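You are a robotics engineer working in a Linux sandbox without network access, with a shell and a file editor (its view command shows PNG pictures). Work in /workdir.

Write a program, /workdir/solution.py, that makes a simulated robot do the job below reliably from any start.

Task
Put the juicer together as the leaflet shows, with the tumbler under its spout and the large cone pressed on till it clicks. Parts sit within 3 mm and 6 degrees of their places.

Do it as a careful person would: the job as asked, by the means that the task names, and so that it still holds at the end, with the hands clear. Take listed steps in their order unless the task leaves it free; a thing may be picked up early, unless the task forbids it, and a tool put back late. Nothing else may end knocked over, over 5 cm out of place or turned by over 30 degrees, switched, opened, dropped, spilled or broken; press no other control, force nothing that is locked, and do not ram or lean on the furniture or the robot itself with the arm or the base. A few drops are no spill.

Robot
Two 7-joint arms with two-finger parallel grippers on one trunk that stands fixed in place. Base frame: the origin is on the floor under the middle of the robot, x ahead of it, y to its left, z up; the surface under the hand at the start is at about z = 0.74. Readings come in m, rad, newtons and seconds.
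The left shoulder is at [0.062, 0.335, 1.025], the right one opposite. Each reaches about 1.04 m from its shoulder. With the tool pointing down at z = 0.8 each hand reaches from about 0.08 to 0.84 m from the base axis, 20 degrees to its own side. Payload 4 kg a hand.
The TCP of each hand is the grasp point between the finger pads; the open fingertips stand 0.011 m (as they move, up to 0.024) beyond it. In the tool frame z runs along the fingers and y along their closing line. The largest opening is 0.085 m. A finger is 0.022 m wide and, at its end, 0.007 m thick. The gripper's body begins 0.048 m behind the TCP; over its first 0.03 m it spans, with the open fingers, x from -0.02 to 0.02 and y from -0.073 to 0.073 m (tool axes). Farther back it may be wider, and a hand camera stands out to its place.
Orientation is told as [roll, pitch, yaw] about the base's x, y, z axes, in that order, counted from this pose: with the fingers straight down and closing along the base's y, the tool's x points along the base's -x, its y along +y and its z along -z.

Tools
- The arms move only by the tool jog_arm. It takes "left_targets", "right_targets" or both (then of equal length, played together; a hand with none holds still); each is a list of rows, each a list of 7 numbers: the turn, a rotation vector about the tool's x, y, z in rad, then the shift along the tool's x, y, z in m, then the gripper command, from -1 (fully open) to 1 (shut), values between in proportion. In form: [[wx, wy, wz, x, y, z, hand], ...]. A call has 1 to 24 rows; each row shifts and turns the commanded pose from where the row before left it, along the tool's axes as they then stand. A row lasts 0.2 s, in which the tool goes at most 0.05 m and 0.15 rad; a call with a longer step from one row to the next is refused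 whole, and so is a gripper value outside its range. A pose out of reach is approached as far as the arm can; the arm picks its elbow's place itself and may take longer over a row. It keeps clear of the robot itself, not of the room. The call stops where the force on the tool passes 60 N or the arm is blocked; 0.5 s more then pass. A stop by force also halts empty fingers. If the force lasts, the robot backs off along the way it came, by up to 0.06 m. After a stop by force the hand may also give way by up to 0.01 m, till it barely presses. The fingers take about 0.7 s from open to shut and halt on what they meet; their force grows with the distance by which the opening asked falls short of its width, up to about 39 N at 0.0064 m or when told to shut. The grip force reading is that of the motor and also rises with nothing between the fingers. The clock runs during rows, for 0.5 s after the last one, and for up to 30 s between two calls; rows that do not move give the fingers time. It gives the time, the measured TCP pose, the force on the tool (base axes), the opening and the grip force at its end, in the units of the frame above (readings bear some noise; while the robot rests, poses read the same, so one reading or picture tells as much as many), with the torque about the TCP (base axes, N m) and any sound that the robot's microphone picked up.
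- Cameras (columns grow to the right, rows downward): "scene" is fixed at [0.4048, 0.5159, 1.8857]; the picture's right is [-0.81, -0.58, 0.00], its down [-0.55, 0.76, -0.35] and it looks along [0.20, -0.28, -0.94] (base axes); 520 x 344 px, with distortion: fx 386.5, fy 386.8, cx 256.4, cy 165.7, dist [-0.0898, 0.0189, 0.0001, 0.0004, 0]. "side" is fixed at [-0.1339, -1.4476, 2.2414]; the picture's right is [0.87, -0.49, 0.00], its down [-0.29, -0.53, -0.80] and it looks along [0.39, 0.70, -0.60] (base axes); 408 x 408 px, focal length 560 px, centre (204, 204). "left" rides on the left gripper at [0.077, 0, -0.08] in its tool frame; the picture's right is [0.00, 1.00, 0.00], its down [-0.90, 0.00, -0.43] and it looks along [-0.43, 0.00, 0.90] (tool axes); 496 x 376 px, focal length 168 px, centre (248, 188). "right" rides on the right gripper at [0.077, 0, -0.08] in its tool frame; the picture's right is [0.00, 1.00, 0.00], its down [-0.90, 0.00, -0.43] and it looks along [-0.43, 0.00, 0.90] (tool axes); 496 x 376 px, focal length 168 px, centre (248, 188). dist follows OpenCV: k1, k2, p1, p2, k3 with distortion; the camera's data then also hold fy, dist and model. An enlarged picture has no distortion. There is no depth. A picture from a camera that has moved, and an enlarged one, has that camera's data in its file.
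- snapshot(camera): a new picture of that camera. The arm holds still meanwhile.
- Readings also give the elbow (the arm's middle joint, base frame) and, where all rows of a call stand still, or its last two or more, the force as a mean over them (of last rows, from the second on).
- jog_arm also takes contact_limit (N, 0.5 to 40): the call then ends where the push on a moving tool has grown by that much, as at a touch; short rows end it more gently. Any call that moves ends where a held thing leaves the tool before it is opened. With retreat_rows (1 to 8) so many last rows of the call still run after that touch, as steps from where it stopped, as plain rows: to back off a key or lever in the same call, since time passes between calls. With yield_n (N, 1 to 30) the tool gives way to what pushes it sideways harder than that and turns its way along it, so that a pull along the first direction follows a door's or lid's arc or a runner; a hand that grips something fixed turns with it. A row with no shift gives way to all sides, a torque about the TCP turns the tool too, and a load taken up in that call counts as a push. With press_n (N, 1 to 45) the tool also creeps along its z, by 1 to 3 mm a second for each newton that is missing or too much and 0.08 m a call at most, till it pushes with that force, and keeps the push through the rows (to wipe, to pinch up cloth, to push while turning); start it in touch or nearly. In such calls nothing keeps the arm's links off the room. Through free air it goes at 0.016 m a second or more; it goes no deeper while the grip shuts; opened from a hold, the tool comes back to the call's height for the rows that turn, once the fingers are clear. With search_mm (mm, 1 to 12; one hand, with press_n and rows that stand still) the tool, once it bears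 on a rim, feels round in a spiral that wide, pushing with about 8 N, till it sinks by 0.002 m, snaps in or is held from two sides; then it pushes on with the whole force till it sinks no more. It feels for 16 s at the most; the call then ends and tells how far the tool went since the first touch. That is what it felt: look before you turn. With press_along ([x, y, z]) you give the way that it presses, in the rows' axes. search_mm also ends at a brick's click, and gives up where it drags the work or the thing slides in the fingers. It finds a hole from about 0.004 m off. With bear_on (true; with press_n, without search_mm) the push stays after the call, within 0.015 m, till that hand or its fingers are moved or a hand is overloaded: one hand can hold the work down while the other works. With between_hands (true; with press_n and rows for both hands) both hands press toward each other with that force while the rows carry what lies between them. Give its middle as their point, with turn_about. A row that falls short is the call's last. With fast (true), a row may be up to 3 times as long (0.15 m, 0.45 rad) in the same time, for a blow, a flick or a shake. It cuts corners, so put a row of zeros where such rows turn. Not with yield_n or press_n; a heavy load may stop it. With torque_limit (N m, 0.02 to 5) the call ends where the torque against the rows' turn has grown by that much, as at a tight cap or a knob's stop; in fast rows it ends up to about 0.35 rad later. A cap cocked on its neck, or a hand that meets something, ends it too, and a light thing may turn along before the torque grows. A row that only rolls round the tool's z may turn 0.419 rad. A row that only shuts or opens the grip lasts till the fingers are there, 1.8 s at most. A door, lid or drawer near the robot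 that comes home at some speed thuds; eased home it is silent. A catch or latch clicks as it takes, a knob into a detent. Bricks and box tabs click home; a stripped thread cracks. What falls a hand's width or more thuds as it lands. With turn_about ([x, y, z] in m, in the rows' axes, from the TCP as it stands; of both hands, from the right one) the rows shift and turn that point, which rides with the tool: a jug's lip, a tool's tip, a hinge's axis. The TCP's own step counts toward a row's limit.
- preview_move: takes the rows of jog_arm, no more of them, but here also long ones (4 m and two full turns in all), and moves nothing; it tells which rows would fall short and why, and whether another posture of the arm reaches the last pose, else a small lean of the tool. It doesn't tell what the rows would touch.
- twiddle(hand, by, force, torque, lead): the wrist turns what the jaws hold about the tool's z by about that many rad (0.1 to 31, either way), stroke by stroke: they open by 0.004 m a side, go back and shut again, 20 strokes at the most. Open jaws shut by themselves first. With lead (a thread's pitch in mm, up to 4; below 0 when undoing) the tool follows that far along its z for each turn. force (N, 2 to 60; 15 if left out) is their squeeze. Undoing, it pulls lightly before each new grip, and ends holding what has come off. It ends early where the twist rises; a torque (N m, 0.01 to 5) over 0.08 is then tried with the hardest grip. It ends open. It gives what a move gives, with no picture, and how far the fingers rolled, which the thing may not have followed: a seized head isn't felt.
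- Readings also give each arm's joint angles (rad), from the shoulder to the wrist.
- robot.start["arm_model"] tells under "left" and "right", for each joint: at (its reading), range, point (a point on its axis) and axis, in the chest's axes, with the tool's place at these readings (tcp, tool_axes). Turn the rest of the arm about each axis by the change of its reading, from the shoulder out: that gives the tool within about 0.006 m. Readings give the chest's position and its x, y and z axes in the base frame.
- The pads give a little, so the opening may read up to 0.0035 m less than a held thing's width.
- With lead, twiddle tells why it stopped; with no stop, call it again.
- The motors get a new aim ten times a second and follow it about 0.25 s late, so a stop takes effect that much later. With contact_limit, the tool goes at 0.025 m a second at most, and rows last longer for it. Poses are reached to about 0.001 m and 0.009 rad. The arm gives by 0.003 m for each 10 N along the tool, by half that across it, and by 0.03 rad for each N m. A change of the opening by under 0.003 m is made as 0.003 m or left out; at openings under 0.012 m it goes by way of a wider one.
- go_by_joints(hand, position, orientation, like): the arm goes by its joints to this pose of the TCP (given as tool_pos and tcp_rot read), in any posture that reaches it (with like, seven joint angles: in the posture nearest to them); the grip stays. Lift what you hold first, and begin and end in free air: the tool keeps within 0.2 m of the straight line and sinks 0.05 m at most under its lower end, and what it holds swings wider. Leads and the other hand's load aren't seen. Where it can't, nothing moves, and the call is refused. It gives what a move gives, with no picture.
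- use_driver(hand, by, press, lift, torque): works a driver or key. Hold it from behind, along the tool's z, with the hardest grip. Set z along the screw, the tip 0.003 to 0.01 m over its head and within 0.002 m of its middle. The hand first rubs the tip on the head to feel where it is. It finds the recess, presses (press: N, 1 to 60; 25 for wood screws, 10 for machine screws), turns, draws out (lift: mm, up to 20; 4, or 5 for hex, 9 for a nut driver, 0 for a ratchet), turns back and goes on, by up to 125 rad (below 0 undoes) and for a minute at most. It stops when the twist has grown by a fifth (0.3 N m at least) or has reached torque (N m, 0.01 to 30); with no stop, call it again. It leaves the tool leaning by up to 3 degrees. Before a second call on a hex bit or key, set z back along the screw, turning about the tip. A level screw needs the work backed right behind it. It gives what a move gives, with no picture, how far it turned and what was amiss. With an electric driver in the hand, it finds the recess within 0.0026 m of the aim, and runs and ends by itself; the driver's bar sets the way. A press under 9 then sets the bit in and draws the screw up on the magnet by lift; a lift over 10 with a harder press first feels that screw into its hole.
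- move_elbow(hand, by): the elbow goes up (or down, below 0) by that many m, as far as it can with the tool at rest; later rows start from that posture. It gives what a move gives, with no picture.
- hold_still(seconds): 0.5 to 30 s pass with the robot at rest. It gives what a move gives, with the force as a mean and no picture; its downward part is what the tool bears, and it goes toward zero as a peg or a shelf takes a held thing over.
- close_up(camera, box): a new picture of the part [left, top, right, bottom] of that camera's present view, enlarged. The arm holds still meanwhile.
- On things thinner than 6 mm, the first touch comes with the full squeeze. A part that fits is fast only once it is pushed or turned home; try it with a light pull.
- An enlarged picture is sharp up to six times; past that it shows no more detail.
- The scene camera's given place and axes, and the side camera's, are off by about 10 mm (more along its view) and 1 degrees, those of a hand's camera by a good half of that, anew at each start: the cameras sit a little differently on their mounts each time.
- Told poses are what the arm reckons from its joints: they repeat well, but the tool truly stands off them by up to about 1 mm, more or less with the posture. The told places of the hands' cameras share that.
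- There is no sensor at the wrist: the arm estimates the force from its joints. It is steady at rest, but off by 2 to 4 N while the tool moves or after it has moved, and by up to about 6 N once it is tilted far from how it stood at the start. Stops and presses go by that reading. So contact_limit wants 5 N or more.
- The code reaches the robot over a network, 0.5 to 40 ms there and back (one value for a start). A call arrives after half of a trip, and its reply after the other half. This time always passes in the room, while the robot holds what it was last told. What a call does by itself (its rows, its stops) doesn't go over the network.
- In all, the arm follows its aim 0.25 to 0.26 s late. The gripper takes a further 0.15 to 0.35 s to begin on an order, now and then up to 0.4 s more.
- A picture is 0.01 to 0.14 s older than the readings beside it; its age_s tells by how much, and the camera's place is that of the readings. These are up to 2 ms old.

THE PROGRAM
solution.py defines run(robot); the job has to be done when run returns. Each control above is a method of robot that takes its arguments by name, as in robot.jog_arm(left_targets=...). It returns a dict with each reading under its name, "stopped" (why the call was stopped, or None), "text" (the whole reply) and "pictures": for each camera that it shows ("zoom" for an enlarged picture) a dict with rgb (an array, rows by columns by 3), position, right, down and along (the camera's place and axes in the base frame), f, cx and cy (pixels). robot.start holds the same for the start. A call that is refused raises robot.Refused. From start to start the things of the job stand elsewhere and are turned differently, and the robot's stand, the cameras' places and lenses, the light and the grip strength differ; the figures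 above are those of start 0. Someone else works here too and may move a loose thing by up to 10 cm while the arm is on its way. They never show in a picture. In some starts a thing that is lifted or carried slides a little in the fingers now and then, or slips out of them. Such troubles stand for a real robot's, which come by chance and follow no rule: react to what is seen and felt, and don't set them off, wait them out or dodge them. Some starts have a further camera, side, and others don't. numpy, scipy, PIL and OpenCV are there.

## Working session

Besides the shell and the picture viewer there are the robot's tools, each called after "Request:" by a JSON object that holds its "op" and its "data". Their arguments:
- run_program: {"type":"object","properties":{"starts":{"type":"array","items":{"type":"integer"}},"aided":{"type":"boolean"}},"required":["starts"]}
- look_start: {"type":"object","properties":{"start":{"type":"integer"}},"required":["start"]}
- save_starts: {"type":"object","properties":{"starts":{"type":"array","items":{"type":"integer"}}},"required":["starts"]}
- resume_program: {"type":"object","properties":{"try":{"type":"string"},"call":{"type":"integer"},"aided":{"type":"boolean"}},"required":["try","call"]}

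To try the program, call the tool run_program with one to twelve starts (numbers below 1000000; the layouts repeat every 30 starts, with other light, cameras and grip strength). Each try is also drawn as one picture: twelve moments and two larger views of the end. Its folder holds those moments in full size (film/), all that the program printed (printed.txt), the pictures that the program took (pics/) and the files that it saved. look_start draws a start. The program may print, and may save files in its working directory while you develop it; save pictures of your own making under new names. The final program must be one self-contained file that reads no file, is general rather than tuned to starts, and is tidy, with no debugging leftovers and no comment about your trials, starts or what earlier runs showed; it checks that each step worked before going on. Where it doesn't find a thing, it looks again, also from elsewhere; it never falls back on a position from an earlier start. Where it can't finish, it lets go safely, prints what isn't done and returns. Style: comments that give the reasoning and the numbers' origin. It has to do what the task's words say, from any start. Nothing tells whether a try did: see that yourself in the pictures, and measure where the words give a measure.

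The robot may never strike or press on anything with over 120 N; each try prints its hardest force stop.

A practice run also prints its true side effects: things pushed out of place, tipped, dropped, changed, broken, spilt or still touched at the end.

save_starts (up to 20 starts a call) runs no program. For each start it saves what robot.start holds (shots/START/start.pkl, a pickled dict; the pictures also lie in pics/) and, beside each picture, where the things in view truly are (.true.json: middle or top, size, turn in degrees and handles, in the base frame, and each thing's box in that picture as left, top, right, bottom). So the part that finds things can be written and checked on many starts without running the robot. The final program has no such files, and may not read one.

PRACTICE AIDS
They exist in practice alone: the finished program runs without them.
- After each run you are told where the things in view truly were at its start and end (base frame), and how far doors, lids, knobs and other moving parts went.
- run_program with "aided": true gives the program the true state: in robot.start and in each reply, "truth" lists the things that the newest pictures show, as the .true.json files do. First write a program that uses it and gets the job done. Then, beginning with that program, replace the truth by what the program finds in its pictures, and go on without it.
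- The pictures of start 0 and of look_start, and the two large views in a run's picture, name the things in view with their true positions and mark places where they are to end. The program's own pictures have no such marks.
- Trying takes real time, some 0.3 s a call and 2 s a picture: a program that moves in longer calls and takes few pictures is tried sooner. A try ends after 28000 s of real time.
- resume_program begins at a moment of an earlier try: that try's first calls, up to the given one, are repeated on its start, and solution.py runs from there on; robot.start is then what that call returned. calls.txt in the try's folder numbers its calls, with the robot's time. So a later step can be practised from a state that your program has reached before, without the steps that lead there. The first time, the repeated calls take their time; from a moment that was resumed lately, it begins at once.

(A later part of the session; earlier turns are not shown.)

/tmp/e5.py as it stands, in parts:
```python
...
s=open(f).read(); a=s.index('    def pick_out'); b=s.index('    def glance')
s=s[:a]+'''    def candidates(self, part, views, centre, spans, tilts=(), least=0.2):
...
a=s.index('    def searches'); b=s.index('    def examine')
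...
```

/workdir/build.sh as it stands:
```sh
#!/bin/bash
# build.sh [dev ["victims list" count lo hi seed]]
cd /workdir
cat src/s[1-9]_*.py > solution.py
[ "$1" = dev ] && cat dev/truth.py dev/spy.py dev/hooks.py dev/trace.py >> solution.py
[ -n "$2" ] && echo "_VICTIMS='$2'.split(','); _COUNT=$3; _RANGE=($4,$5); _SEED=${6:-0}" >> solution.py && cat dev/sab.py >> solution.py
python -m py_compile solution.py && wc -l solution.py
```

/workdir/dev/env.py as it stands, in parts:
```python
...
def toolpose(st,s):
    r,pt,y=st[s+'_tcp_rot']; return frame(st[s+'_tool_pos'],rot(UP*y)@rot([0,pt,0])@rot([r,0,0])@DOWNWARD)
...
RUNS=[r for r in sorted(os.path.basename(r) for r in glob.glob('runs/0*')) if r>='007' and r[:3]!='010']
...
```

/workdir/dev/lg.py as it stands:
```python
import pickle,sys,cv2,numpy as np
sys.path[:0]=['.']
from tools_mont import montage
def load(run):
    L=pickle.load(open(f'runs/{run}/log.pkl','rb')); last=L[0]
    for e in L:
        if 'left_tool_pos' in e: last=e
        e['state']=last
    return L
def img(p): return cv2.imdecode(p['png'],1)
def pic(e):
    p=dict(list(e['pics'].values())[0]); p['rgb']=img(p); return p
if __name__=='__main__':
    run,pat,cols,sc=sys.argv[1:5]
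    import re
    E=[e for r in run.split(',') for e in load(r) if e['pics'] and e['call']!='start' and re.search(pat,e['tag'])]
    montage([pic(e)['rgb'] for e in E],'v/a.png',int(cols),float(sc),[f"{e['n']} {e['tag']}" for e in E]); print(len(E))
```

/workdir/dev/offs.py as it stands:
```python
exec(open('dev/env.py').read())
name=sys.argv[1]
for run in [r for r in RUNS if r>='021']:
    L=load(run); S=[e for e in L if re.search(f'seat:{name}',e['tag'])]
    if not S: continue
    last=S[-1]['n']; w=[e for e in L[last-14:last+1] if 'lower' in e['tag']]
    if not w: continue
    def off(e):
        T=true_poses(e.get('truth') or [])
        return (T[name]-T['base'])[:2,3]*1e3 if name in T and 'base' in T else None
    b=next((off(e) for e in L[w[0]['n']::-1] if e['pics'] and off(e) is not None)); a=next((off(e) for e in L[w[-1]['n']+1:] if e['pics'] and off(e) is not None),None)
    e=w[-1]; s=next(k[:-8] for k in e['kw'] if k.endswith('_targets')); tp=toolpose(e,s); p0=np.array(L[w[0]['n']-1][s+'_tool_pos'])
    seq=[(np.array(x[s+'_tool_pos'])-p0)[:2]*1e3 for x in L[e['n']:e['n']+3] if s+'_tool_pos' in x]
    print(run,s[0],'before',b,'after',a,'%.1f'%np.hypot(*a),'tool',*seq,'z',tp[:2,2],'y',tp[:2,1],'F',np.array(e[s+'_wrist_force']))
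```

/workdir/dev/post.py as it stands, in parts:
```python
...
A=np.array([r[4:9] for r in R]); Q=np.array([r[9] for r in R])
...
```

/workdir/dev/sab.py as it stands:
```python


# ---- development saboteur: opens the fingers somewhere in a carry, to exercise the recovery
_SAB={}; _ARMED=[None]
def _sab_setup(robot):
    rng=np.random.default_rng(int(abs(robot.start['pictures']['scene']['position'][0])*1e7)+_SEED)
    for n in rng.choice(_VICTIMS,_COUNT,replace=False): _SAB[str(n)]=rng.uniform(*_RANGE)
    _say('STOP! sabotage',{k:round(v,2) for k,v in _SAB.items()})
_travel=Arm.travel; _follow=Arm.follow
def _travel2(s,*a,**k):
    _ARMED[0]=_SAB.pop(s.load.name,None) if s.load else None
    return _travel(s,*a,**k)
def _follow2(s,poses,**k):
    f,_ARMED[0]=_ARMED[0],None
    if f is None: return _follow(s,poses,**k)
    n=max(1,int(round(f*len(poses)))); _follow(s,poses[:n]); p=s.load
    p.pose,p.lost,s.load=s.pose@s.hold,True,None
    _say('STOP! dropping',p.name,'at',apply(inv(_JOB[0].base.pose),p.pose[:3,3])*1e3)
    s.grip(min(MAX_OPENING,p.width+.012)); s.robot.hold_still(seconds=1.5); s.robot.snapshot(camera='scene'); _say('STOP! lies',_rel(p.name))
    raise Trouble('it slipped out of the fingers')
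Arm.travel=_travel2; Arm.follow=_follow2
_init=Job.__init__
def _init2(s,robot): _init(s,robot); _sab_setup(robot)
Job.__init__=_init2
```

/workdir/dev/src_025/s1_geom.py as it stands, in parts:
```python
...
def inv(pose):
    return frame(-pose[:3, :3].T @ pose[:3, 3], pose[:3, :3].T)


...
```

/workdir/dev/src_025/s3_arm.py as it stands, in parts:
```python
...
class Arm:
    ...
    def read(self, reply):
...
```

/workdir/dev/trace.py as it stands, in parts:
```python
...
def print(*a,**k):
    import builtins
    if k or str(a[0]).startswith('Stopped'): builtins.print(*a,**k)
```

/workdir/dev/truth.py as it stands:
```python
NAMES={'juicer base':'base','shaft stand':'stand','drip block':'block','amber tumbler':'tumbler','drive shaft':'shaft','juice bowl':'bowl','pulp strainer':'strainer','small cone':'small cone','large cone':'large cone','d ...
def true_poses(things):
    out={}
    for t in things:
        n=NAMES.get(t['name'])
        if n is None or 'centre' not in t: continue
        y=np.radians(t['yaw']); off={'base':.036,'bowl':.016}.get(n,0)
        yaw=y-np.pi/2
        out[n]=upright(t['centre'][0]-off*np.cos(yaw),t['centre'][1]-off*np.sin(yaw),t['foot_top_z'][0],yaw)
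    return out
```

Request:
{"op": "run_program", "data": {"starts": [92,94,95,96,97,98,99,100,101,102,103,104], "aided": true}}

```text
start 92: the program ran to its end; ended at 555 s after 365 calls; force stops 0; side effects: none; picture: runs/025_start92/film.png
truly, at the start (base frame, m): juicer base middle [0.671, 0.075, 0.8], turned -95.0 degrees; drip block middle [0.49, -0.015, 0.748], turned 29.0 degrees; amber tumbler middle [0.574, -0.263, 0.774], turned -75.0 degrees; drive shaft middle [0.468, -0.165, 0.777], turned -101.0 degrees; juice bowl middle [0.735, 0.264, 0.764], turned -118.0 degrees; pulp strainer middle [0.717, -0.096, 0.76], turned -93.0 degrees; small cone middle [0.412, 0.292, 0.764], turned -115.0 degrees; dust cover middle [0.747, 0.469, 0.78], turned -35.0 degrees; large cone middle [0.7, -0.254, 0.771], turned 33.0 degrees; shaft stand middle [0.468, -0.165, 0.749], turned -101.0 degrees
truly, at the end (base frame, m): juicer base middle [0.671, 0.075, 0.8], turned -95.0 degrees; drip block middle [0.596, 0.081, 0.762], turned 85.0 degrees; amber tumbler middle [0.596, 0.082, 0.804], turned -49.0 degrees; drive shaft middle [0.707, 0.072, 0.878], turned -95.0 degrees; juice bowl middle [0.69, 0.073, 0.869], turned -94.0 degrees; pulp strainer middle [0.706, 0.071, 0.89], turned -84.0 degrees; small cone middle [0.707, 0.072, 0.9], turned -34.0 degrees; dust cover middle [0.707, 0.072, 0.936], turned -69.0 degrees; large cone middle [0.707, 0.072, 0.907], turned 100.0 degrees

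start 94: the program ran to its end; ended at 636 s after 402 calls; force stops 0; side effects: none; picture: runs/025_start94/film.png
truly, at the start (base frame, m): juicer base middle [0.622, -0.004, 0.8], turned -93.0 degrees; drip block middle [0.429, 0.0, 0.748], turned -79.0 degrees; amber tumbler middle [0.602, -0.164, 0.774], turned -102.0 degrees; drive shaft middle [0.612, -0.325, 0.777], turned -94.0 degrees; juice bowl middle [0.692, 0.183, 0.764], turned -120.0 degrees; pulp strainer middle [0.744, -0.191, 0.76], turned -12.0 degrees; small cone middle [0.434, 0.227, 0.764], turned -104.0 degrees; dust cover middle [0.687, 0.392, 0.78], turned 24.0 degrees; large cone middle [0.44, -0.209, 0.771], turned -162.0 degrees; shaft stand middle [0.612, -0.325, 0.749], turned -94.0 degrees
truly, at the end (base frame, m): juicer base middle [0.622, -0.004, 0.8], turned -93.0 degrees; drip block middle [0.548, 0.001, 0.762], turned -94.0 degrees; amber tumbler middle [0.548, 0.0, 0.804], turned -90.0 degrees; drive shaft middle [0.658, -0.007, 0.878], turned -94.0 degrees; juice bowl middle [0.642, -0.007, 0.869], turned -93.0 degrees; pulp strainer middle [0.657, -0.007, 0.89], turned -4.0 degrees; small cone middle [0.658, -0.007, 0.9], turned -154.0 degrees; dust cover middle [0.656, -0.006, 0.936], turned -25.0 degrees; large cone middle [0.658, -0.007, 0.907], turned -142.0 degrees; shaft stand middle [0.612, -0.325, 0.749], turned -94.0 degrees

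start 95: the program ran to its end; ended at 540 s after 353 calls; force stops 0; side effects: none; picture: runs/025_start95/film.png
truly, at the start (base frame, m): juicer base middle [0.681, 0.086, 0.8], turned -76.0 degrees; drip block middle [0.463, 0.199, 0.748], turned -14.0 degrees; amber tumbler middle [0.411, 0.023, 0.774], turned 50.0 degrees; drive shaft middle [0.506, -0.15, 0.777], turned -66.0 degrees; juice bowl middle [0.603, 0.287, 0.764], turned -95.0 degrees; pulp strainer middle [0.724, -0.13, 0.76], turned -100.0 degrees; small cone middle [0.429, 0.333, 0.764], turned -4.0 degrees; dust cover middle [0.563, 0.459, 0.78], turned -74.0 degrees; large cone middle [0.538, -0.331, 0.771], turned 22.0 degrees; shaft stand middle [0.506, -0.15, 0.749], turned -66.0 degrees
truly, at the end (base frame, m): juicer base middle [0.681, 0.086, 0.8], turned -76.0 degrees; drip block middle [0.609, 0.068, 0.762], turned -76.0 degrees; amber tumbler middle [0.609, 0.068, 0.804], turned 64.0 degrees; drive shaft middle [0.716, 0.095, 0.878], turned -17.0 degrees; juice bowl middle [0.7, 0.091, 0.869], turned -75.0 degrees; pulp strainer middle [0.714, 0.095, 0.89], turned -88.0 degrees; small cone middle [0.717, 0.095, 0.9], turned 104.0 degrees; dust cover middle [0.714, 0.095, 0.936], turned -150.0 degrees; large cone middle [0.717, 0.095, 0.907], turned 135.0 degrees

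start 96: the program ran to its end; ended at 610 s after 398 calls; force stops 0; side effects: none; picture: runs/025_start96/film.png
truly, at the start (base frame, m): juicer base middle [0.718, 0.098, 0.8], turned -84.0 degrees; drip block middle [0.536, 0.134, 0.748], turned -159.0 degrees; amber tumbler middle [0.567, -0.281, 0.774], turned -25.0 degrees; drive shaft middle [0.625, -0.165, 0.777], turned -75.0 degrees; juice bowl middle [0.752, 0.301, 0.764], turned -107.0 degrees; pulp strainer middle [0.864, -0.1, 0.76], turned -59.0 degrees; small cone middle [0.535, 0.253, 0.764], turned -129.0 degrees; dust cover middle [0.509, 0.445, 0.78], turned -168.0 degrees; large cone middle [0.681, -0.045, 0.771], turned 12.0 degrees; shaft stand middle [0.625, -0.165, 0.749], turned -75.0 degrees
truly, at the end (base frame, m): juicer base middle [0.718, 0.098, 0.8], turned -84.0 degrees; drip block middle [0.644, 0.09, 0.762], turned 96.0 degrees; amber tumbler middle [0.643, 0.09, 0.804], turned 42.0 degrees; drive shaft middle [0.753, 0.102, 0.878], turned -24.0 degrees; juice bowl middle [0.737, 0.1, 0.869], turned -84.0 degrees; pulp strainer middle [0.752, 0.101, 0.89], turned -30.0 degrees; small cone middle [0.754, 0.102, 0.9], turned -84.0 degrees; dust cover middle [0.751, 0.102, 0.936], turned -135.0 degrees; large cone middle [0.754, 0.102, 0.907], turned 21.0 degrees

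start 97: the program ran to its end; ended at 627 s after 402 calls; force stops 0; side effects: none; picture: runs/025_start97/film.png
truly, at the start (base frame, m): juicer base middle [0.635, 0.012, 0.8], turned -89.0 degrees; drip block middle [0.488, -0.141, 0.748], turned 83.0 degrees; amber tumbler middle [0.377, -0.208, 0.774], turned -152.0 degrees; drive shaft middle [0.537, -0.219, 0.777], turned -102.0 degrees; juice bowl middle [0.657, 0.223, 0.764], turned -98.0 degrees; pulp strainer middle [0.863, -0.103, 0.76], turned -83.0 degrees; small cone middle [0.79, 0.035, 0.764], turned -79.0 degrees; dust cover middle [0.616, 0.426, 0.78], turned -128.0 degrees; large cone middle [0.643, -0.292, 0.771], turned -40.0 degrees; shaft stand middle [0.537, -0.219, 0.749], turned -102.0 degrees
truly, at the end (base frame, m): juicer base middle [0.599, 0.016, 0.8], turned -89.0 degrees; drip block middle [0.525, 0.014, 0.762], turned 91.0 degrees; amber tumbler middle [0.525, 0.015, 0.804], turned -121.0 degrees; drive shaft middle [0.635, 0.017, 0.878], turned -89.0 degrees; juice bowl middle [0.619, 0.016, 0.869], turned -88.0 degrees; pulp strainer middle [0.634, 0.017, 0.89], turned -66.0 degrees; small cone middle [0.635, 0.017, 0.9], turned -26.0 degrees; dust cover middle [0.634, 0.018, 0.936], turned -156.0 degrees; large cone middle [0.635, 0.017, 0.907], turned -12.0 degrees; shaft stand middle [0.537, -0.219, 0.749], turned -102.0 degrees

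start 98: the program ran to its end; ended at 587 s after 380 calls; force stops 0; side effects: none; picture: runs/025_start98/film.png
truly, at the start (base frame, m): juicer base middle [0.683, 0.139, 0.8], turned -88.0 degrees; drip block middle [0.433, 0.408, 0.748], turned 3.0 degrees; amber tumbler middle [0.536, -0.212, 0.774], turned 105.0 degrees; drive shaft middle [0.587, -0.027, 0.777], turned -88.0 degrees; juice bowl middle [0.701, 0.325, 0.764], turned -111.0 degrees; pulp strainer middle [0.786, -0.123, 0.76], turned 57.0 degrees; small cone middle [0.452, 0.164, 0.764], turned -18.0 degrees; dust cover middle [0.686, 0.549, 0.78], turned 173.0 degrees; large cone middle [0.73, -0.334, 0.771], turned 122.0 degrees; shaft stand middle [0.587, -0.027, 0.749], turned -88.0 degrees
truly, at the end (base frame, m): juicer base middle [0.683, 0.139, 0.8], turned -88.0 degrees; drip block middle [0.609, 0.137, 0.762], turned -88.0 degrees; amber tumbler middle [0.608, 0.136, 0.804], turned 137.0 degrees; drive shaft middle [0.719, 0.141, 0.878], turned -88.0 degrees; juice bowl middle [0.702, 0.14, 0.869], turned -88.0 degrees; pulp strainer middle [0.717, 0.141, 0.89], turned 60.0 degrees; small cone middle [0.719, 0.141, 0.9], turned -87.0 degrees; dust cover middle [0.717, 0.141, 0.936], turned 132.0 degrees; large cone middle [0.719, 0.141, 0.907], turned -132.0 degrees

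start 99: the program ran to its end; ended at 515 s after 345 calls; force stops 0; side effects: none; picture: runs/025_start99/film.png
truly, at the start (base frame, m): juicer base middle [0.609, 0.11, 0.8], turned -92.0 degrees; drip block middle [0.47, 0.245, 0.748], turned -57.0 degrees; amber tumbler middle [0.784, 0.133, 0.774], turned 26.0 degrees; drive shaft middle [0.63, -0.077, 0.777], turned -85.0 degrees; juice bowl middle [0.694, 0.297, 0.764], turned -114.0 degrees; pulp strainer middle [0.773, -0.132, 0.76], turned -82.0 degrees; small cone middle [0.442, 0.388, 0.764], turned 31.0 degrees; dust cover middle [0.631, 0.538, 0.78], turned -178.0 degrees; large cone middle [0.459, -0.145, 0.771], turned -73.0 degrees; shaft stand middle [0.63, -0.077, 0.749], turned -85.0 degrees
truly, at the end (base frame, m): juicer base middle [0.609, 0.11, 0.8], turned -92.0 degrees; drip block middle [0.536, 0.112, 0.762], turned -92.0 degrees; amber tumbler middle [0.536, 0.111, 0.804], turned 50.0 degrees; drive shaft middle [0.645, 0.108, 0.878], turned -92.0 degrees; juice bowl middle [0.629, 0.109, 0.869], turned -92.0 degrees; pulp strainer middle [0.645, 0.108, 0.89], turned -53.0 degrees; small cone middle [0.645, 0.109, 0.9], turned 88.0 degrees; dust cover middle [0.646, 0.107, 0.936], turned 136.0 degrees; large cone middle [0.645, 0.109, 0.907], turned -53.0 degrees

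start 100: the program ran to its end; ended at 502 s after 342 calls; force stops 0; side effects: none; picture: runs/025_start100/film.png
truly, at the start (base frame, m): juicer base middle [0.64, 0.121, 0.8], turned -94.0 degrees; drip block middle [0.395, 0.303, 0.748], turned -81.0 degrees; amber tumbler middle [0.719, -0.303, 0.774], turned -108.0 degrees; drive shaft middle [0.409, 0.006, 0.777], turned -132.0 degrees; juice bowl middle [0.688, 0.324, 0.764], turned -111.0 degrees; pulp strainer middle [0.723, -0.124, 0.76], turned 29.0 degrees; small cone middle [0.427, 0.393, 0.764], turned 131.0 degrees; dust cover middle [0.687, 0.56, 0.78], turned -93.0 degrees; large cone middle [0.407, -0.18, 0.771], turned 158.0 degrees; shaft stand middle [0.409, 0.006, 0.749], turned -132.0 degrees
truly, at the end (base frame, m): juicer base middle [0.64, 0.121, 0.8], turned -94.0 degrees; drip block middle [0.567, 0.126, 0.762], turned -94.0 degrees; amber tumbler middle [0.565, 0.126, 0.804], turned -67.0 degrees; drive shaft middle [0.676, 0.119, 0.878], turned -96.0 degrees; juice bowl middle [0.66, 0.12, 0.869], turned -93.0 degrees; pulp strainer middle [0.676, 0.12, 0.89], turned 38.0 degrees; small cone middle [0.676, 0.119, 0.9], turned -156.0 degrees; dust cover middle [0.676, 0.121, 0.936], turned -126.0 degrees; large cone middle [0.676, 0.119, 0.907], turned -167.0 degrees

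start 101: the program ran to its end; ended at 580 s after 366 calls; force stops 0; side effects: none; picture: runs/025_start101/film.png
truly, at the start (base frame, m): juicer base middle [0.648, 0.09, 0.8], turned -89.0 degrees; drip block middle [0.466, 0.177, 0.748], turned 118.0 degrees; amber tumbler middle [0.365, 0.07, 0.774], turned -140.0 degrees; drive shaft middle [0.521, -0.15, 0.777], turned -110.0 degrees; juice bowl middle [0.7, 0.278, 0.764], turned -111.0 degrees; pulp strainer middle [0.7, -0.108, 0.76], turned -98.0 degrees; small cone middle [0.428, 0.371, 0.764], turned -82.0 degrees; dust cover middle [0.623, 0.561, 0.78], turned -73.0 degrees; large cone middle [0.486, -0.242, 0.771], turned -174.0 degrees; shaft stand middle [0.521, -0.15, 0.749], turned -110.0 degrees
truly, at the end (base frame, m): juicer base middle [0.597, 0.03, 0.8], turned -99.0 degrees; drip block middle [0.524, 0.041, 0.762], turned 81.0 degrees; amber tumbler middle [0.525, 0.041, 0.804], turned -149.0 degrees; drive shaft middle [0.633, 0.024, 0.878], turned -99.0 degrees; juice bowl middle [0.616, 0.026, 0.869], turned -98.0 degrees; pulp strainer middle [0.631, 0.024, 0.89], turned -91.0 degrees; small cone middle [0.633, 0.024, 0.9], turned -39.0 degrees; dust cover middle [0.63, 0.024, 0.936], turned -128.0 degrees; large cone middle [0.633, 0.024, 0.907], turned -144.0 degrees

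start 102: the program ran to its end; ended at 779 s after 467 calls; force stops 0; side effects: none; picture: runs/025_start102/film.png
truly, at the start (base frame, m): juicer base middle [0.469, 0.124, 0.8], turned -109.0 degrees; drip block middle [0.623, 0.391, 0.748], turned 121.0 degrees; amber tumbler middle [0.57, -0.111, 0.774], turned -89.0 degrees; drive shaft middle [0.563, -0.305, 0.777], turned -84.0 degrees; juice bowl middle [0.726, 0.172, 0.764], turned -118.0 degrees; pulp strainer middle [0.721, -0.292, 0.76], turned 145.0 degrees; small cone middle [0.533, 0.365, 0.764], turned -89.0 degrees; dust cover middle [0.766, 0.398, 0.78], turned -81.0 degrees; large cone middle [0.407, -0.349, 0.771], turned -154.0 degrees; shaft stand middle [0.563, -0.305, 0.749], turned -84.0 degrees
truly, at the end (base frame, m): juicer base middle [0.469, 0.124, 0.8], turned -109.0 degrees; drip block middle [0.4, 0.148, 0.762], turned 71.0 degrees; amber tumbler middle [0.398, 0.149, 0.804], turned -64.0 degrees; drive shaft middle [0.503, 0.113, 0.878], turned -49.0 degrees; juice bowl middle [0.488, 0.118, 0.869], turned -110.0 degrees; pulp strainer middle [0.503, 0.111, 0.89], turned -175.0 degrees; small cone middle [0.503, 0.112, 0.9], turned -109.0 degrees; dust cover middle [0.502, 0.111, 0.936], turned -115.0 degrees; large cone middle [0.503, 0.112, 0.907], turned 160.0 degrees; shaft stand middle [0.563, -0.305, 0.749], turned -84.0 degrees

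start 103: the program ran to its end; ended at 564 s after 368 calls; force stops 0; side effects: none; picture: runs/025_start103/film.png
truly, at the start (base frame, m): juicer base middle [0.623, -0.068, 0.8], turned -94.0 degrees; drip block middle [0.463, 0.247, 0.748], turned -83.0 degrees; amber tumbler middle [0.449, 0.02, 0.774], turned -10.0 degrees; drive shaft middle [0.527, -0.245, 0.777], turned -109.0 degrees; juice bowl middle [0.689, 0.124, 0.764], turned -113.0 degrees; pulp strainer middle [0.696, -0.294, 0.76], turned 50.0 degrees; small cone middle [0.552, 0.177, 0.764], turned -6.0 degrees; dust cover middle [0.73, 0.343, 0.78], turned -70.0 degrees; large cone middle [0.497, -0.405, 0.771], turned 33.0 degrees; shaft stand middle [0.527, -0.245, 0.749], turned -109.0 degrees
truly, at the end (base frame, m): juicer base middle [0.623, -0.068, 0.8], turned -94.0 degrees; drip block middle [0.55, -0.063, 0.762], turned -94.0 degrees; amber tumbler middle [0.548, -0.063, 0.804], turned -14.0 degrees; drive shaft middle [0.66, -0.071, 0.878], turned -95.0 degrees; juice bowl middle [0.644, -0.07, 0.869], turned -95.0 degrees; pulp strainer middle [0.659, -0.071, 0.89], turned 76.0 degrees; small cone middle [0.66, -0.071, 0.9], turned -38.0 degrees; dust cover middle [0.659, -0.072, 0.936], turned -119.0 degrees; large cone middle [0.66, -0.071, 0.907], turned 10.0 degrees; shaft stand middle [0.526, -0.245, 0.749], turned -109.0 degrees

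start 104: the program ran to its end; ended at 503 s after 330 calls; force stops 0; side effects: none; picture: runs/025_start104/film.png
truly, at the start (base frame, m): juicer base middle [0.672, 0.149, 0.8], turned -86.0 degrees; drip block middle [0.497, 0.303, 0.748], turned 48.0 degrees; amber tumbler middle [0.725, -0.22, 0.774], turned 167.0 degrees; drive shaft middle [0.473, -0.028, 0.777], turned -84.0 degrees; juice bowl middle [0.696, 0.358, 0.764], turned -112.0 degrees; pulp strainer middle [0.807, -0.063, 0.76], turned 180.0 degrees; small cone middle [0.533, 0.45, 0.764], turned 32.0 degrees; dust cover middle [0.664, 0.573, 0.78], turned 117.0 degrees; large cone middle [0.64, -0.014, 0.771], turned 146.0 degrees; shaft stand middle [0.473, -0.028, 0.749], turned -84.0 degrees
truly, at the end (base frame, m): juicer base middle [0.672, 0.149, 0.8], turned -86.0 degrees; drip block middle [0.599, 0.143, 0.762], turned -86.0 degrees; amber tumbler middle [0.598, 0.143, 0.804], turned -160.0 degrees; drive shaft middle [0.708, 0.151, 0.878], turned -85.0 degrees; juice bowl middle [0.692, 0.149, 0.869], turned -86.0 degrees; pulp strainer middle [0.708, 0.15, 0.89], turned -147.0 degrees; small cone middle [0.708, 0.151, 0.9], turned 95.0 degrees; dust cover middle [0.708, 0.149, 0.936], turned 75.0 degrees; large cone middle [0.708, 0.151, 0.907], turned 169.0 degrees
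```

```bash
cd /workdir && ./build.sh; for r in runs/025_*; do echo $r $(tail -n1 $r/trace.txt | cut -c13-60); grep -E "TROUBLE|STOP\?|plan_" $r/trace.txt | cut -c1-120; done; sed -i "s/r>='021'/r>=sys.argv[2]/" dev/offs.py; python dev/offs.py cover 025; python dev/offs.py strainer 025;python dev/offs.py bowl 025
```

```text
1635 solution.py
runs/025_start100 END OK 2.5 real 1063 cpu 93
runs/025_start101 END OK 2.6 real 1130 cpu 121
runs/025_start102 END OK 1.6 real 1359 cpu 131
  38  106.5    plan_relay left cost 0.1 lean 0 goal [620.0 330.0 740.0] tilt 0
 308  495.6      TROUBLE in seat it slipped out of the fingers
runs/025_start103 END OK 1.5 real 1153 cpu 109
runs/025_start104 END OK 2.5 real 1048 cpu 102
runs/025_start92 END OK 1.4 real 1137 cpu 106
runs/025_start94 END OK 2.0 real 1233 cpu 132
  46  112.6      TROUBLE in take it is not between the fingers
runs/025_start95 END OK 2.0 real 1114 cpu 104
runs/025_start96 END OK 2.8 real 1192 cpu 113
 197  325.8      TROUBLE in seat it slipped out of the fingers
runs/025_start97 END OK 1.7 real 1222 cpu 136
  35   93.9    plan_room left cost 0.2 lean 10 goal [630.2  13.8 740.0] tilt 0
 175  291.1      TROUBLE in seat it slipped out of the fingers
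runs/025_start98 END OK 2.1 real 1155 cpu 110
 324  492.6      TROUBLE in take it is not between the fingers
runs/025_start99 END OK 2.0 real 1077 cpu 97
025_start100 l before [0.1 2.5] after [0.1 2.5] 2.5 tool [ 1.7 -0.4] [ 1.4 -0.4] [0.8 0.0] z [ 0.3 -0.0] y [-0.1 -1.0] F [ 0.8  0.6 -1.3]
025_start101 l before [-0.6 -1.4] after [-2.6 -0.4] 2.6 tool [0.3 0.4] [0.1 0.2] [0.1 0.4] z [ 0.2 -0.2] y [-0.6 -0.8] F [0.6 1.3 1.0]
025_start102 l before [-0.0 -2.3] after [-1.0 -1.3] 1.6 tool [ 1.1 -0.6] [ 0.4 -0.4] [ 0.0 -0.7] z [ 0.2 -0.1] y [-0.6 -0.8] F [ 2.1 -0.3  0.3]
025_start103 l before [0.1 0.5] after [ 0.1 -1.5] 1.5 tool [ 0.7 -0.5] [ 0.7 -0.6] [0.1 0.0] z [ 0.4 -0.1] y [-0.3 -0.9] F [ 0.1 -0.3  1.2]
025_start104 l before [ 0.1 -1.5] after [ 0.1 -2.5] 2.5 tool [ 1.2 -0.6] [0.4 0.0] [ 0.3 -0.6] z [ 0.3 -0.1] y [-0.2 -1.0] F [-1.4  0.7 -0.4]
025_start92 l before [1.1 1.1] after [0.1 0.1] 0.2 tool [ 0.0 -0.3] [ 0.0 -0.5] [ 0.0 -0.1] z [ 0.3 -0.1] y [-0.3 -0.9] F [-1.0 -0.8  2.6]
025_start94 l before [-3.0 -1.1] after [-2.0 -0.1] 2.0 tool [-0.5 -0.2] [-0.6 -0.2] [-0.5 -0.1] z [ 0.3 -0.1] y [-0.3 -0.9] F [-1.4  0.1  2.1]
025_start95 l before [-0.9  1.3] after [-1.9  0.3] 2.0 tool [-0.7 -0.3] [-0.7 -0.3] [-0.4 -0.6] z [ 0.3 -0.1] y [-0.3 -1.0] F [-2.7  1.2  0.2]
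025_start96 l before [-1.8 -0.8] after [-2.8  0.2] 2.8 tool [-0.3  1.3] [-1.1  1.9] [-1.0  1.5] z [ 0.4 -0.2] y [-0.4 -0.9] F [-0.1  2.2  0.5]
025_start97 l before [0.0 0.4] after [-1.0  1.4] 1.7 tool [0.3 0.7] [-0.7  0.4] [-0.2  0.8] z [ 0.2 -0.2] y [-0.7 -0.7] F [1.0 1.0 2.0]
025_start98 l before [-1.0 -0.3] after [-2.0  0.7] 2.1 tool [0.9 0.9] [0.3 0.2] [0.3 0.0] z [0.3 0.0] y [ 0.0 -1.0] F [-0.4 -0.9  0.3]
025_start99 l before [ 1.0 -0.7] after [ 1.0 -1.7] 2.0 tool [-0.2  0.2] [-0.4 -0.2] [-0.7 -0.3] z [ 0.1 -0.1] y [-0.5 -0.9] F [0.1 1.0 2.8]
025_start100 l before [0.1 0.5] after [0.1 0.5] 0.5 tool [-0.3 -1.0] [-0.5  0.5] [-0.4  0.5] z [ 0.3 -0.3] y [-0.8 -0.7] F [ 1.4  1.0 -2.2]
025_start101 r before [-1.6 -1.4] after [-0.6 -1.4] 1.5 tool [0.3 0.8] [0.2 0.8] [-0.3  0.8] z [ 0.1 -0.0] y [-0.6 -0.8] F [ 0.2 -1.8  0.9]
025_start102 r before [-0.0 -0.3] after [-0.0 -0.3] 0.3 tool [-0.3  0.4] [-0.2  0.4] [-0.5  0.3] z [0.0 0.0] y [-0.1 -1.0] F [-0.6  0.3 -1.2]
025_start103 r before [ 0.1 -0.5] after [ 1.1 -0.5] 1.2 tool [ 0.1 -0.2] [ 0.1 -0.2] [ 0.0 -0.2] z [ 0.0 -0.0] y [-0.9 -0.4] F [ 0.6 -2.0  0.6]
025_start104 r before [-1.9 -0.5] after [-0.9 -0.5] 1.0 tool [0.2 0.6] [0.1 0.6] [-0.4 -0.4] z [0.5 0.1] y [ 0.3 -0.9] F [ 0.9 -0.8  1.3]
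025_start92 l before [-0.9 -0.9] after [-0.9 -0.9] 1.2 tool [ 0.9 -0.2] [ 0.8 -0.2] [0.6 0.1] z [ 0.2 -0.3] y [-0.8 -0.6] F [-1.4 -1.1  2.8]
025_start94 r before [ 1.0 -1.1] after [ 0.0 -0.1] 0.1 tool [-0.4 -0.2] [-0.5 -0.2] [-0.6 -0.4] z [ 0.2 -0.1] y [-0.3 -0.9] F [ 1.5 -0.1 -0.7]
025_start95 l before [-0.9 -0.7] after [-0.9 -0.7] 1.2 tool [-0.1 -0.1] [-0.1 -0.1] [-0.4  0.3] z [ 0.3 -0.3] y [-0.7 -0.7] F [-1.7  0.5  1.7]
025_start96 r before [-0.8 -0.8] after [-0.8 -0.8] 1.1 tool [ 0.2 -0.6] [ 0.2 -0.6] [-0.3 -1.1] z [0.3 0.4] y [ 0.8 -0.6] F [ 0.2 -2.5  1.7]
025_start97 r before [ 0.0 -0.6] after [-1.0  0.4] 1.1 tool [ 0.0 -0.7] [-0.1 -0.7] [-0.3 -1.0] z [0.2 0.5] y [ 0.9 -0.5] F [-1.1  0.6  1.4]
025_start98 r before [-3.0  0.7] after [-3.0  0.7] 3.1 tool [-0.8 -0.2] [-0.8 -0.2] [-0.7 -0.1] z [0.2 0.5] y [ 0.9 -0.5] F [ 1.1 -0.7  0.3]
025_start99 r before [ 0.0 -0.7] after [-1.0  0.3] 1.0 tool [-0.6  0.1] [-0.6  0.1] [0.4 0.1] z [0.1 0.3] y [ 1.0 -0.3] F [ 2.5 -1.3  0.1]
025_start100 l before [0.0 0.4] after [-0.9  0.7] 1.2 tool [-0.1  0.3] [-0.1  0.3] [-0.2  0.3] z [ 0.1 -0.1] y [-0.8 -0.7] F [-0.1 -0.5 -0.8]
025_start101 l before [1.2 0.1] after [-0.7  0.4] 0.8 tool [-0.8  0.0] [-1.8  0.2] [-1.3  0.8] z [ 0.1 -0.0] y [-0.4 -0.9] F [2.6 1.0 1.6]
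025_start102 l before [-0.0  2.2] after [-0.0  0.2] 0.2 tool [-0.9  0.6] [-0.9  0.6] [-1.3  0.5] z [ 0.2 -0.1] y [-0.3 -0.9] F [1.0 0.6 0.9]
025_start103 l before [0.0 1.1] after [ 1.0 -0.9] 1.4 tool [ 0.8 -0.2] [ 0.8 -0.2] [ 0.4 -0.1] z [ 0.3 -0.2] y [-0.6 -0.8] F [ 0.5 -0.6  2.2]
025_start104 l before [0.0 0.6] after [ 0.0 -1.4] 1.4 tool [ 0.6 -0.7] [ 0.7 -0.8] [ 0.2 -0.6] z [ 0.2 -0.0] y [-0.2 -1.0] F [-1.1  0.2  1.8]
025_start92 l before [1.1 0.7] after [-0.9  0.0] 0.9 tool [-0.9 -0.2] [-1.8 -1.0] [-1.6  0.1] z [ 0.2 -0.1] y [-0.3 -0.9] F [ 0.7 -1.2  2.0]
025_start94 l before [ 0.0 -0.2] after [ 1.0 -0.7] 1.2 tool [ 0.1 -0.8] [ 0.1 -0.8] [-0.6 -0.4] z [ 0.2 -0.2] y [-0.7 -0.7] F [-1.3  0.3  0.4]
025_start95 l before [1.6 1.2] after [-0.4 -0.8] 0.9 tool [-0.7  0.1] [-1.5 -0.3] [-0.6  0.2] z [ 0.2 -0.1] y [-0.5 -0.9] F [-1.4  1.5  0.6]
025_start96 l before [ 0.1 -1.1] after [ 0.1 -1.1] 1.1 tool [0.5 0.2] [0.4 0.2] [ 0.7 -0.2] z [ 0.3 -0.1] y [-0.4 -0.9] F [0.5 3.7 0.1]
025_start97 l before [ 0.0 -0.3] after [ 1.0 -0.1] 1.0 tool [0.3 0.3] [0.3 0.2] [0.2 0.0] z [ 0.1 -0.1] y [-0.9 -0.5] F [ 1.4 -0.9  2.0]
025_start98 l before [-2.0  1.3] after [0.0 0.3] 0.3 tool [1.1 0.2] [1.0 0.2] [1.2 0.5] z [ 0.2 -0.0] y [-0.2 -1.0] F [-0.2  1.3  1.5]
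025_start99 l before [ 1.0 -0.3] after [-1.0 -0.3] 1.0 tool [-0.2 -0.2] [-1.2  0.7] [-0.7  0.0] z [ 0.1 -0.1] y [-0.7 -0.7] F [0.3 0.9 3.2]
```

```bash
cd /workdir && cat > dev/offs2.py <<'E'
exec(open('dev/env.py').read())
name=sys.argv[1]; A=[]
for run in [r for r in RUNS if re.search(sys.argv[2],r)]:
    L=load(run); S=[e for e in L if re.search(f'seat:{name}',e['tag'])]
    if not S: continue
    last=S[-1]['n']; w=[e for e in L[last-14:last+1] if 'lower' in e['tag']]
    if not w: continue
    def axis(e):
        T=true_poses(e.get('truth') or [])
        return np.mean([T[n][:2,3] for n in ('base','shaft','small cone','large cone') if n in T and np.linalg.norm((T[n]-T['base'])[:2,3])<.004],0)
    b=next(e for e in L[w[0]['n']::-1] if e['pics']); a=next(e for e in L[w[-1]['n']+1:] if e['pics'])
    try: Tb=true_poses(b['truth']); Ta=true_poses(a['truth']); ax=axis(b); Te=true_poses(L[-1]['truth'])
    except KeyError: continue
    e=w[-1]; s=next(k[:-8] for k in e['kw'] if k.endswith('_targets'))
    hold=inv(toolpose(b['state'],s))@b['belief'][name]; B=a['belief']['base'][:2,3]
    row=[B-ax,(b['belief'][name]-Tb[name])[:2,3],(toolpose(L[w[0]['n']-1],s)@hold)[:2,3]-B,(toolpose(e,s)@hold)[:2,3]-B,(toolpose(L[e['n']+1],s)@hold)[:2,3]-B,Ta[name][:2,3]-ax,Te[name][:2,3]-axis(L[-1])]
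    row=np.array(row)*1e3; A.append(row); print(run,s[0],*row)
print('baseerr holderr hover low released after end'); print(*np.mean(A,0)); print(*np.std(A,0))
E
python dev/offs2.py cover '^02[25]'; python dev/offs2.py strainer '^02[25]'
```

```text
022_start60 l [ 1.3 -0.0] [ 1.2 -0.5] [0.4 0.1] [-0.3 -0.0] [-0.3 -0.0] [ 1.0 -0.1] [ 1.0 -0.1]
022_start61 l [1.2 0.7] [ 0.6 -0.2] [-0.9  0.1] [0.1 0.2] [0.1 0.3] [0.0 0.2] [0.0 0.2]
022_start63 l [-0.3 -0.0] [0.3 0.2] [-0.1  0.3] [-0.1  0.3] [-0.1  0.3] [-1.0  0.1] [-1.0  0.1]
022_start66 l [-0.9  0.9] [-1.3  1.1] [-0.7  0.9] [1.6 0.6] [-0.3  0.4] [-1.0  1.1] [-1.0  1.1]
022_start67 l [-0.9  0.0] [-0.5 -1.0] [0.4 0.1] [0.4 0.5] [0.4 0.4] [0.0 1.1] [0.0 1.1]
022_start71 l [1.3 0.8] [1.3 0.3] [ 0.0 -0.3] [0.6 0.0] [ 0.1 -0.3] [0.0 0.1] [0.0 0.1]
022_start73 l [-1.1  0.4] [0.0 0.1] [-0.0 -1.2] [-0.9 -0.6] [-0.6  0.1] [-2.5 -0.6] [-2.5 -0.6]
022_start75 l [-0.1 -0.1] [ 0.3 -0.4] [-0.3  0.3] [-0.1  0.3] [-0.1  0.3] [-1.0 -0.9] [-1.0 -0.9]
022_start77 l [-0.4 -0.0] [ 0.1 -0.6] [-0.2  0.2] [ 1.1 -0.6] [ 0.7 -0.6] [0.1 0.0] [0.1 0.0]
022_start78 l [-1.0 -0.2] [ 0.0 -0.3] [-0.1 -0.2] [-0.4  0.2] [-0.3  0.2] [-1.5 -0.2] [-1.5 -0.2]
022_start79 l [-0.1  1.0] [-0.3  0.2] [ 0.5 -0.9] [1.6 0.1] [1.6 0.1] [0.3 0.0] [0.3 0.0]
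025_start100 l [-0.8  1.5] [ 0.2 -0.5] [-0.6  0.2] [1.3 0.0] [1.0 0.0] [0.0 2.1] [0.0 2.1]
025_start101 l [-2.0 -1.5] [ 0.6 -0.1] [-1.3  0.4] [-0.8  0.9] [-1.0  0.7] [-2.9 -0.1] [-2.9 -0.1]
025_start102 l [-0.5 -0.5] [0.4 1.4] [-0.0  1.0] [ 1.1 -0.1] [0.4 0.1] [-1.0 -1.3] [-1.0 -1.3]
025_start103 l [-0.7  0.0] [ 0.1 -0.6] [-0.1  0.1] [ 0.8 -1.0] [ 0.8 -1.1] [-0.7 -1.1] [-0.7 -1.1]
025_start104 l [-0.0 -1.3] [-0.1 -0.5] [ 0.0 -0.2] [ 1.4 -0.7] [ 0.6 -0.1] [ 0.0 -2.1] [ 0.0 -2.1]
025_start92 l [-0.5 -0.6] [ 0.2 -0.8] [0.2 0.2] [ 0.2 -0.1] [ 0.3 -0.2] [0.0 0.0] [0.0 0.0]
025_start94 l [-0.7 -0.4] [-0.1  0.1] [-0.7  0.6] [-0.9 -0.2] [-1.0 -0.2] [-2.0  0.2] [-2.0  0.7]
025_start95 l [0.2 0.9] [ 0.7 -1.0] [-1.4 -0.5] [-1.5 -1.5] [-1.5 -1.5] [-2.5  0.1] [-2.5  0.1]
025_start96 l [-1.4 -0.2] [0.8 0.9] [0.5 0.1] [0.8 1.6] [-0.4  1.6] [-2.7  0.1] [-2.7  0.1]
025_start97 l [-0.4  0.4] [-0.1  0.1] [0.0 0.5] [0.5 1.1] [-0.5  0.8] [-1.0  1.1] [-1.0  1.1]
025_start98 l [-2.2  0.0] [-0.4 -0.1] [-0.3 -0.5] [0.8 0.3] [ 0.2 -0.4] [-2.0  0.2] [-2.0  0.2]
025_start99 l [ 0.5 -0.6] [-0.2 -0.3] [ 0.8 -0.4] [ 0.4 -0.9] [ 0.2 -1.3] [ 1.0 -1.7] [ 1.0 -1.7]
baseerr holderr hover low released after end
[-0.4  0.0] [ 0.2 -0.1] [-0.2  0.0] [0.3 0.0] [ 0.0 -0.0] [-0.8 -0.1] [-0.8 -0.1]
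[0.9 0.7] [0.5 0.6] [0.6 0.5] [0.8 0.7] [0.7 0.7] [1.1 0.9] [1.1 0.9]
022_start60 r [ 1.5 -0.0] [ 0.0 -1.2] [ 0.6 -0.2] [ 0.6 -0.4] [-0.5 -0.6] [ 0.0 -0.2] [ 1.0 -0.1]
022_start61 r [-0.4  1.0] [-1.4  0.8] [-0.0 -0.0] [ 1.3 -0.4] [-0.5 -0.7] [ 1.0 -0.7] [1.0 0.2]
022_start63 r [-0.2 -0.9] [-0.4  0.2] [ 0.9 -0.1] [0.1 0.4] [0.1 0.4] [ 0.1 -0.4] [0.0 0.1]
022_start66 r [-0.4  0.5] [0.2 0.5] [0.6 0.1] [0.7 0.3] [0.7 0.3] [-0.4  0.1] [0.0 0.1]
022_start67 r [-0.5 -0.7] [-0.3 -0.2] [-0.5 -0.5] [-0.1 -1.0] [-0.1 -1.0] [-1.0 -1.8] [-1.0  0.1]
022_start71 l [0.5 0.5] [0.2 0.8] [-0.1 -0.4] [ 1.3 -0.2] [ 1.2 -0.2] [1.0 0.2] [1.0 0.1]
022_start73 r [-0.5  0.6] [-0.3  0.4] [-0.4  0.1] [0.1 0.5] [0.1 0.5] [-1.0  0.8] [-1.5  0.4]
022_start75 r [-0.7  0.1] [ 0.1 -0.1] [-0.2 -0.1] [ 1.0 -0.4] [-0.3 -0.4] [0.0 0.1] [-1.0  0.1]
022_start77 r [-0.8  0.5] [-1.0  0.6] [-0.7  0.0] [-0.4 -0.3] [-0.4 -0.3] [0.2 0.0] [0.1 0.0]
022_start78 r [-0.8 -0.0] [-0.0 -0.7] [ 0.5 -1.3] [ 0.8 -1.6] [ 0.7 -1.6] [-0.5 -1.3] [-1.5 -0.2]
022_start79 r [0.4 0.6] [0.1 0.7] [-0.2  0.6] [-0.6  0.3] [-0.6  0.3] [0.0 1.0] [0.3 0.0]
025_start100 l [-0.6  0.3] [-0.7 -0.5] [-0.1 -0.1] [ 0.1 -1.2] [-0.1  0.3] [0.0 0.3] [0.0 1.1]
025_start101 r [-1.1 -1.5] [-0.7 -0.3] [ 0.1 -0.4] [0.5 0.6] [0.4 0.6] [-0.8 -1.2] [-1.9 -0.1]
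025_start102 r [-0.6 -1.6] [-0.8 -0.2] [0.5 0.4] [0.2 0.8] [0.3 0.8] [-0.0 -0.6] [-0.0 -1.3]
025_start103 r [ 0.2 -0.7] [-0.5 -0.2] [0.6 0.3] [0.6 0.2] [0.6 0.2] [ 0.5 -0.2] [-0.7 -0.1]
025_start104 r [-0.5 -0.4] [-0.2  0.2] [-0.3  0.5] [-0.1  1.1] [-0.2  1.1] [-1.0 -0.3] [ 0.0 -1.1]
025_start92 l [-0.8 -0.6] [0.2 0.1] [-0.6  0.1] [ 0.3 -0.1] [ 0.2 -0.1] [-0.9 -0.9] [-1.0 -1.0]
025_start94 r [-0.7  0.7] [-0.4  1.1] [0.9 0.5] [0.6 0.2] [0.5 0.2] [ 0.0 -0.1] [-1.0 -0.3]
025_start95 l [ 0.1 -0.4] [0.3 0.4] [-0.2 -0.4] [-0.3 -0.5] [ 0.0 -1.0] [-1.0 -0.9] [-2.5  0.1]
025_start96 r [-0.8  0.1] [-0.1  0.5] [ 0.8 -0.4] [ 0.9 -1.1] [ 1.0 -1.0] [-0.4 -0.9] [-1.7 -0.9]
025_start97 r [-0.6  1.0] [-0.4 -0.4] [0.2 0.4] [ 0.3 -0.3] [ 0.2 -0.3] [-1.0  0.2] [-1.0  0.1]
025_start98 r [-2.0  0.4] [-0.2 -0.0] [-0.1  0.4] [-0.9  0.3] [-0.9  0.3] [-3.0  0.4] [-2.0  0.2]
025_start99 r [ 0.6 -0.5] [0.3 0.2] [-0.7  0.3] [-1.3  0.4] [-1.3  0.3] [-1.0  0.1] [ 0.0 -0.7]
baseerr holderr hover low released after end
[-0.4 -0.1] [-0.3  0.1] [ 0.1 -0.0] [ 0.2 -0.1] [ 0.0 -0.1] [-0.4 -0.3] [-0.6 -0.1]
[0.7 0.7] [0.4 0.5] [0.5 0.4] [0.7 0.7] [0.6 0.7] [0.8 0.7] [1.0 0.5]
```

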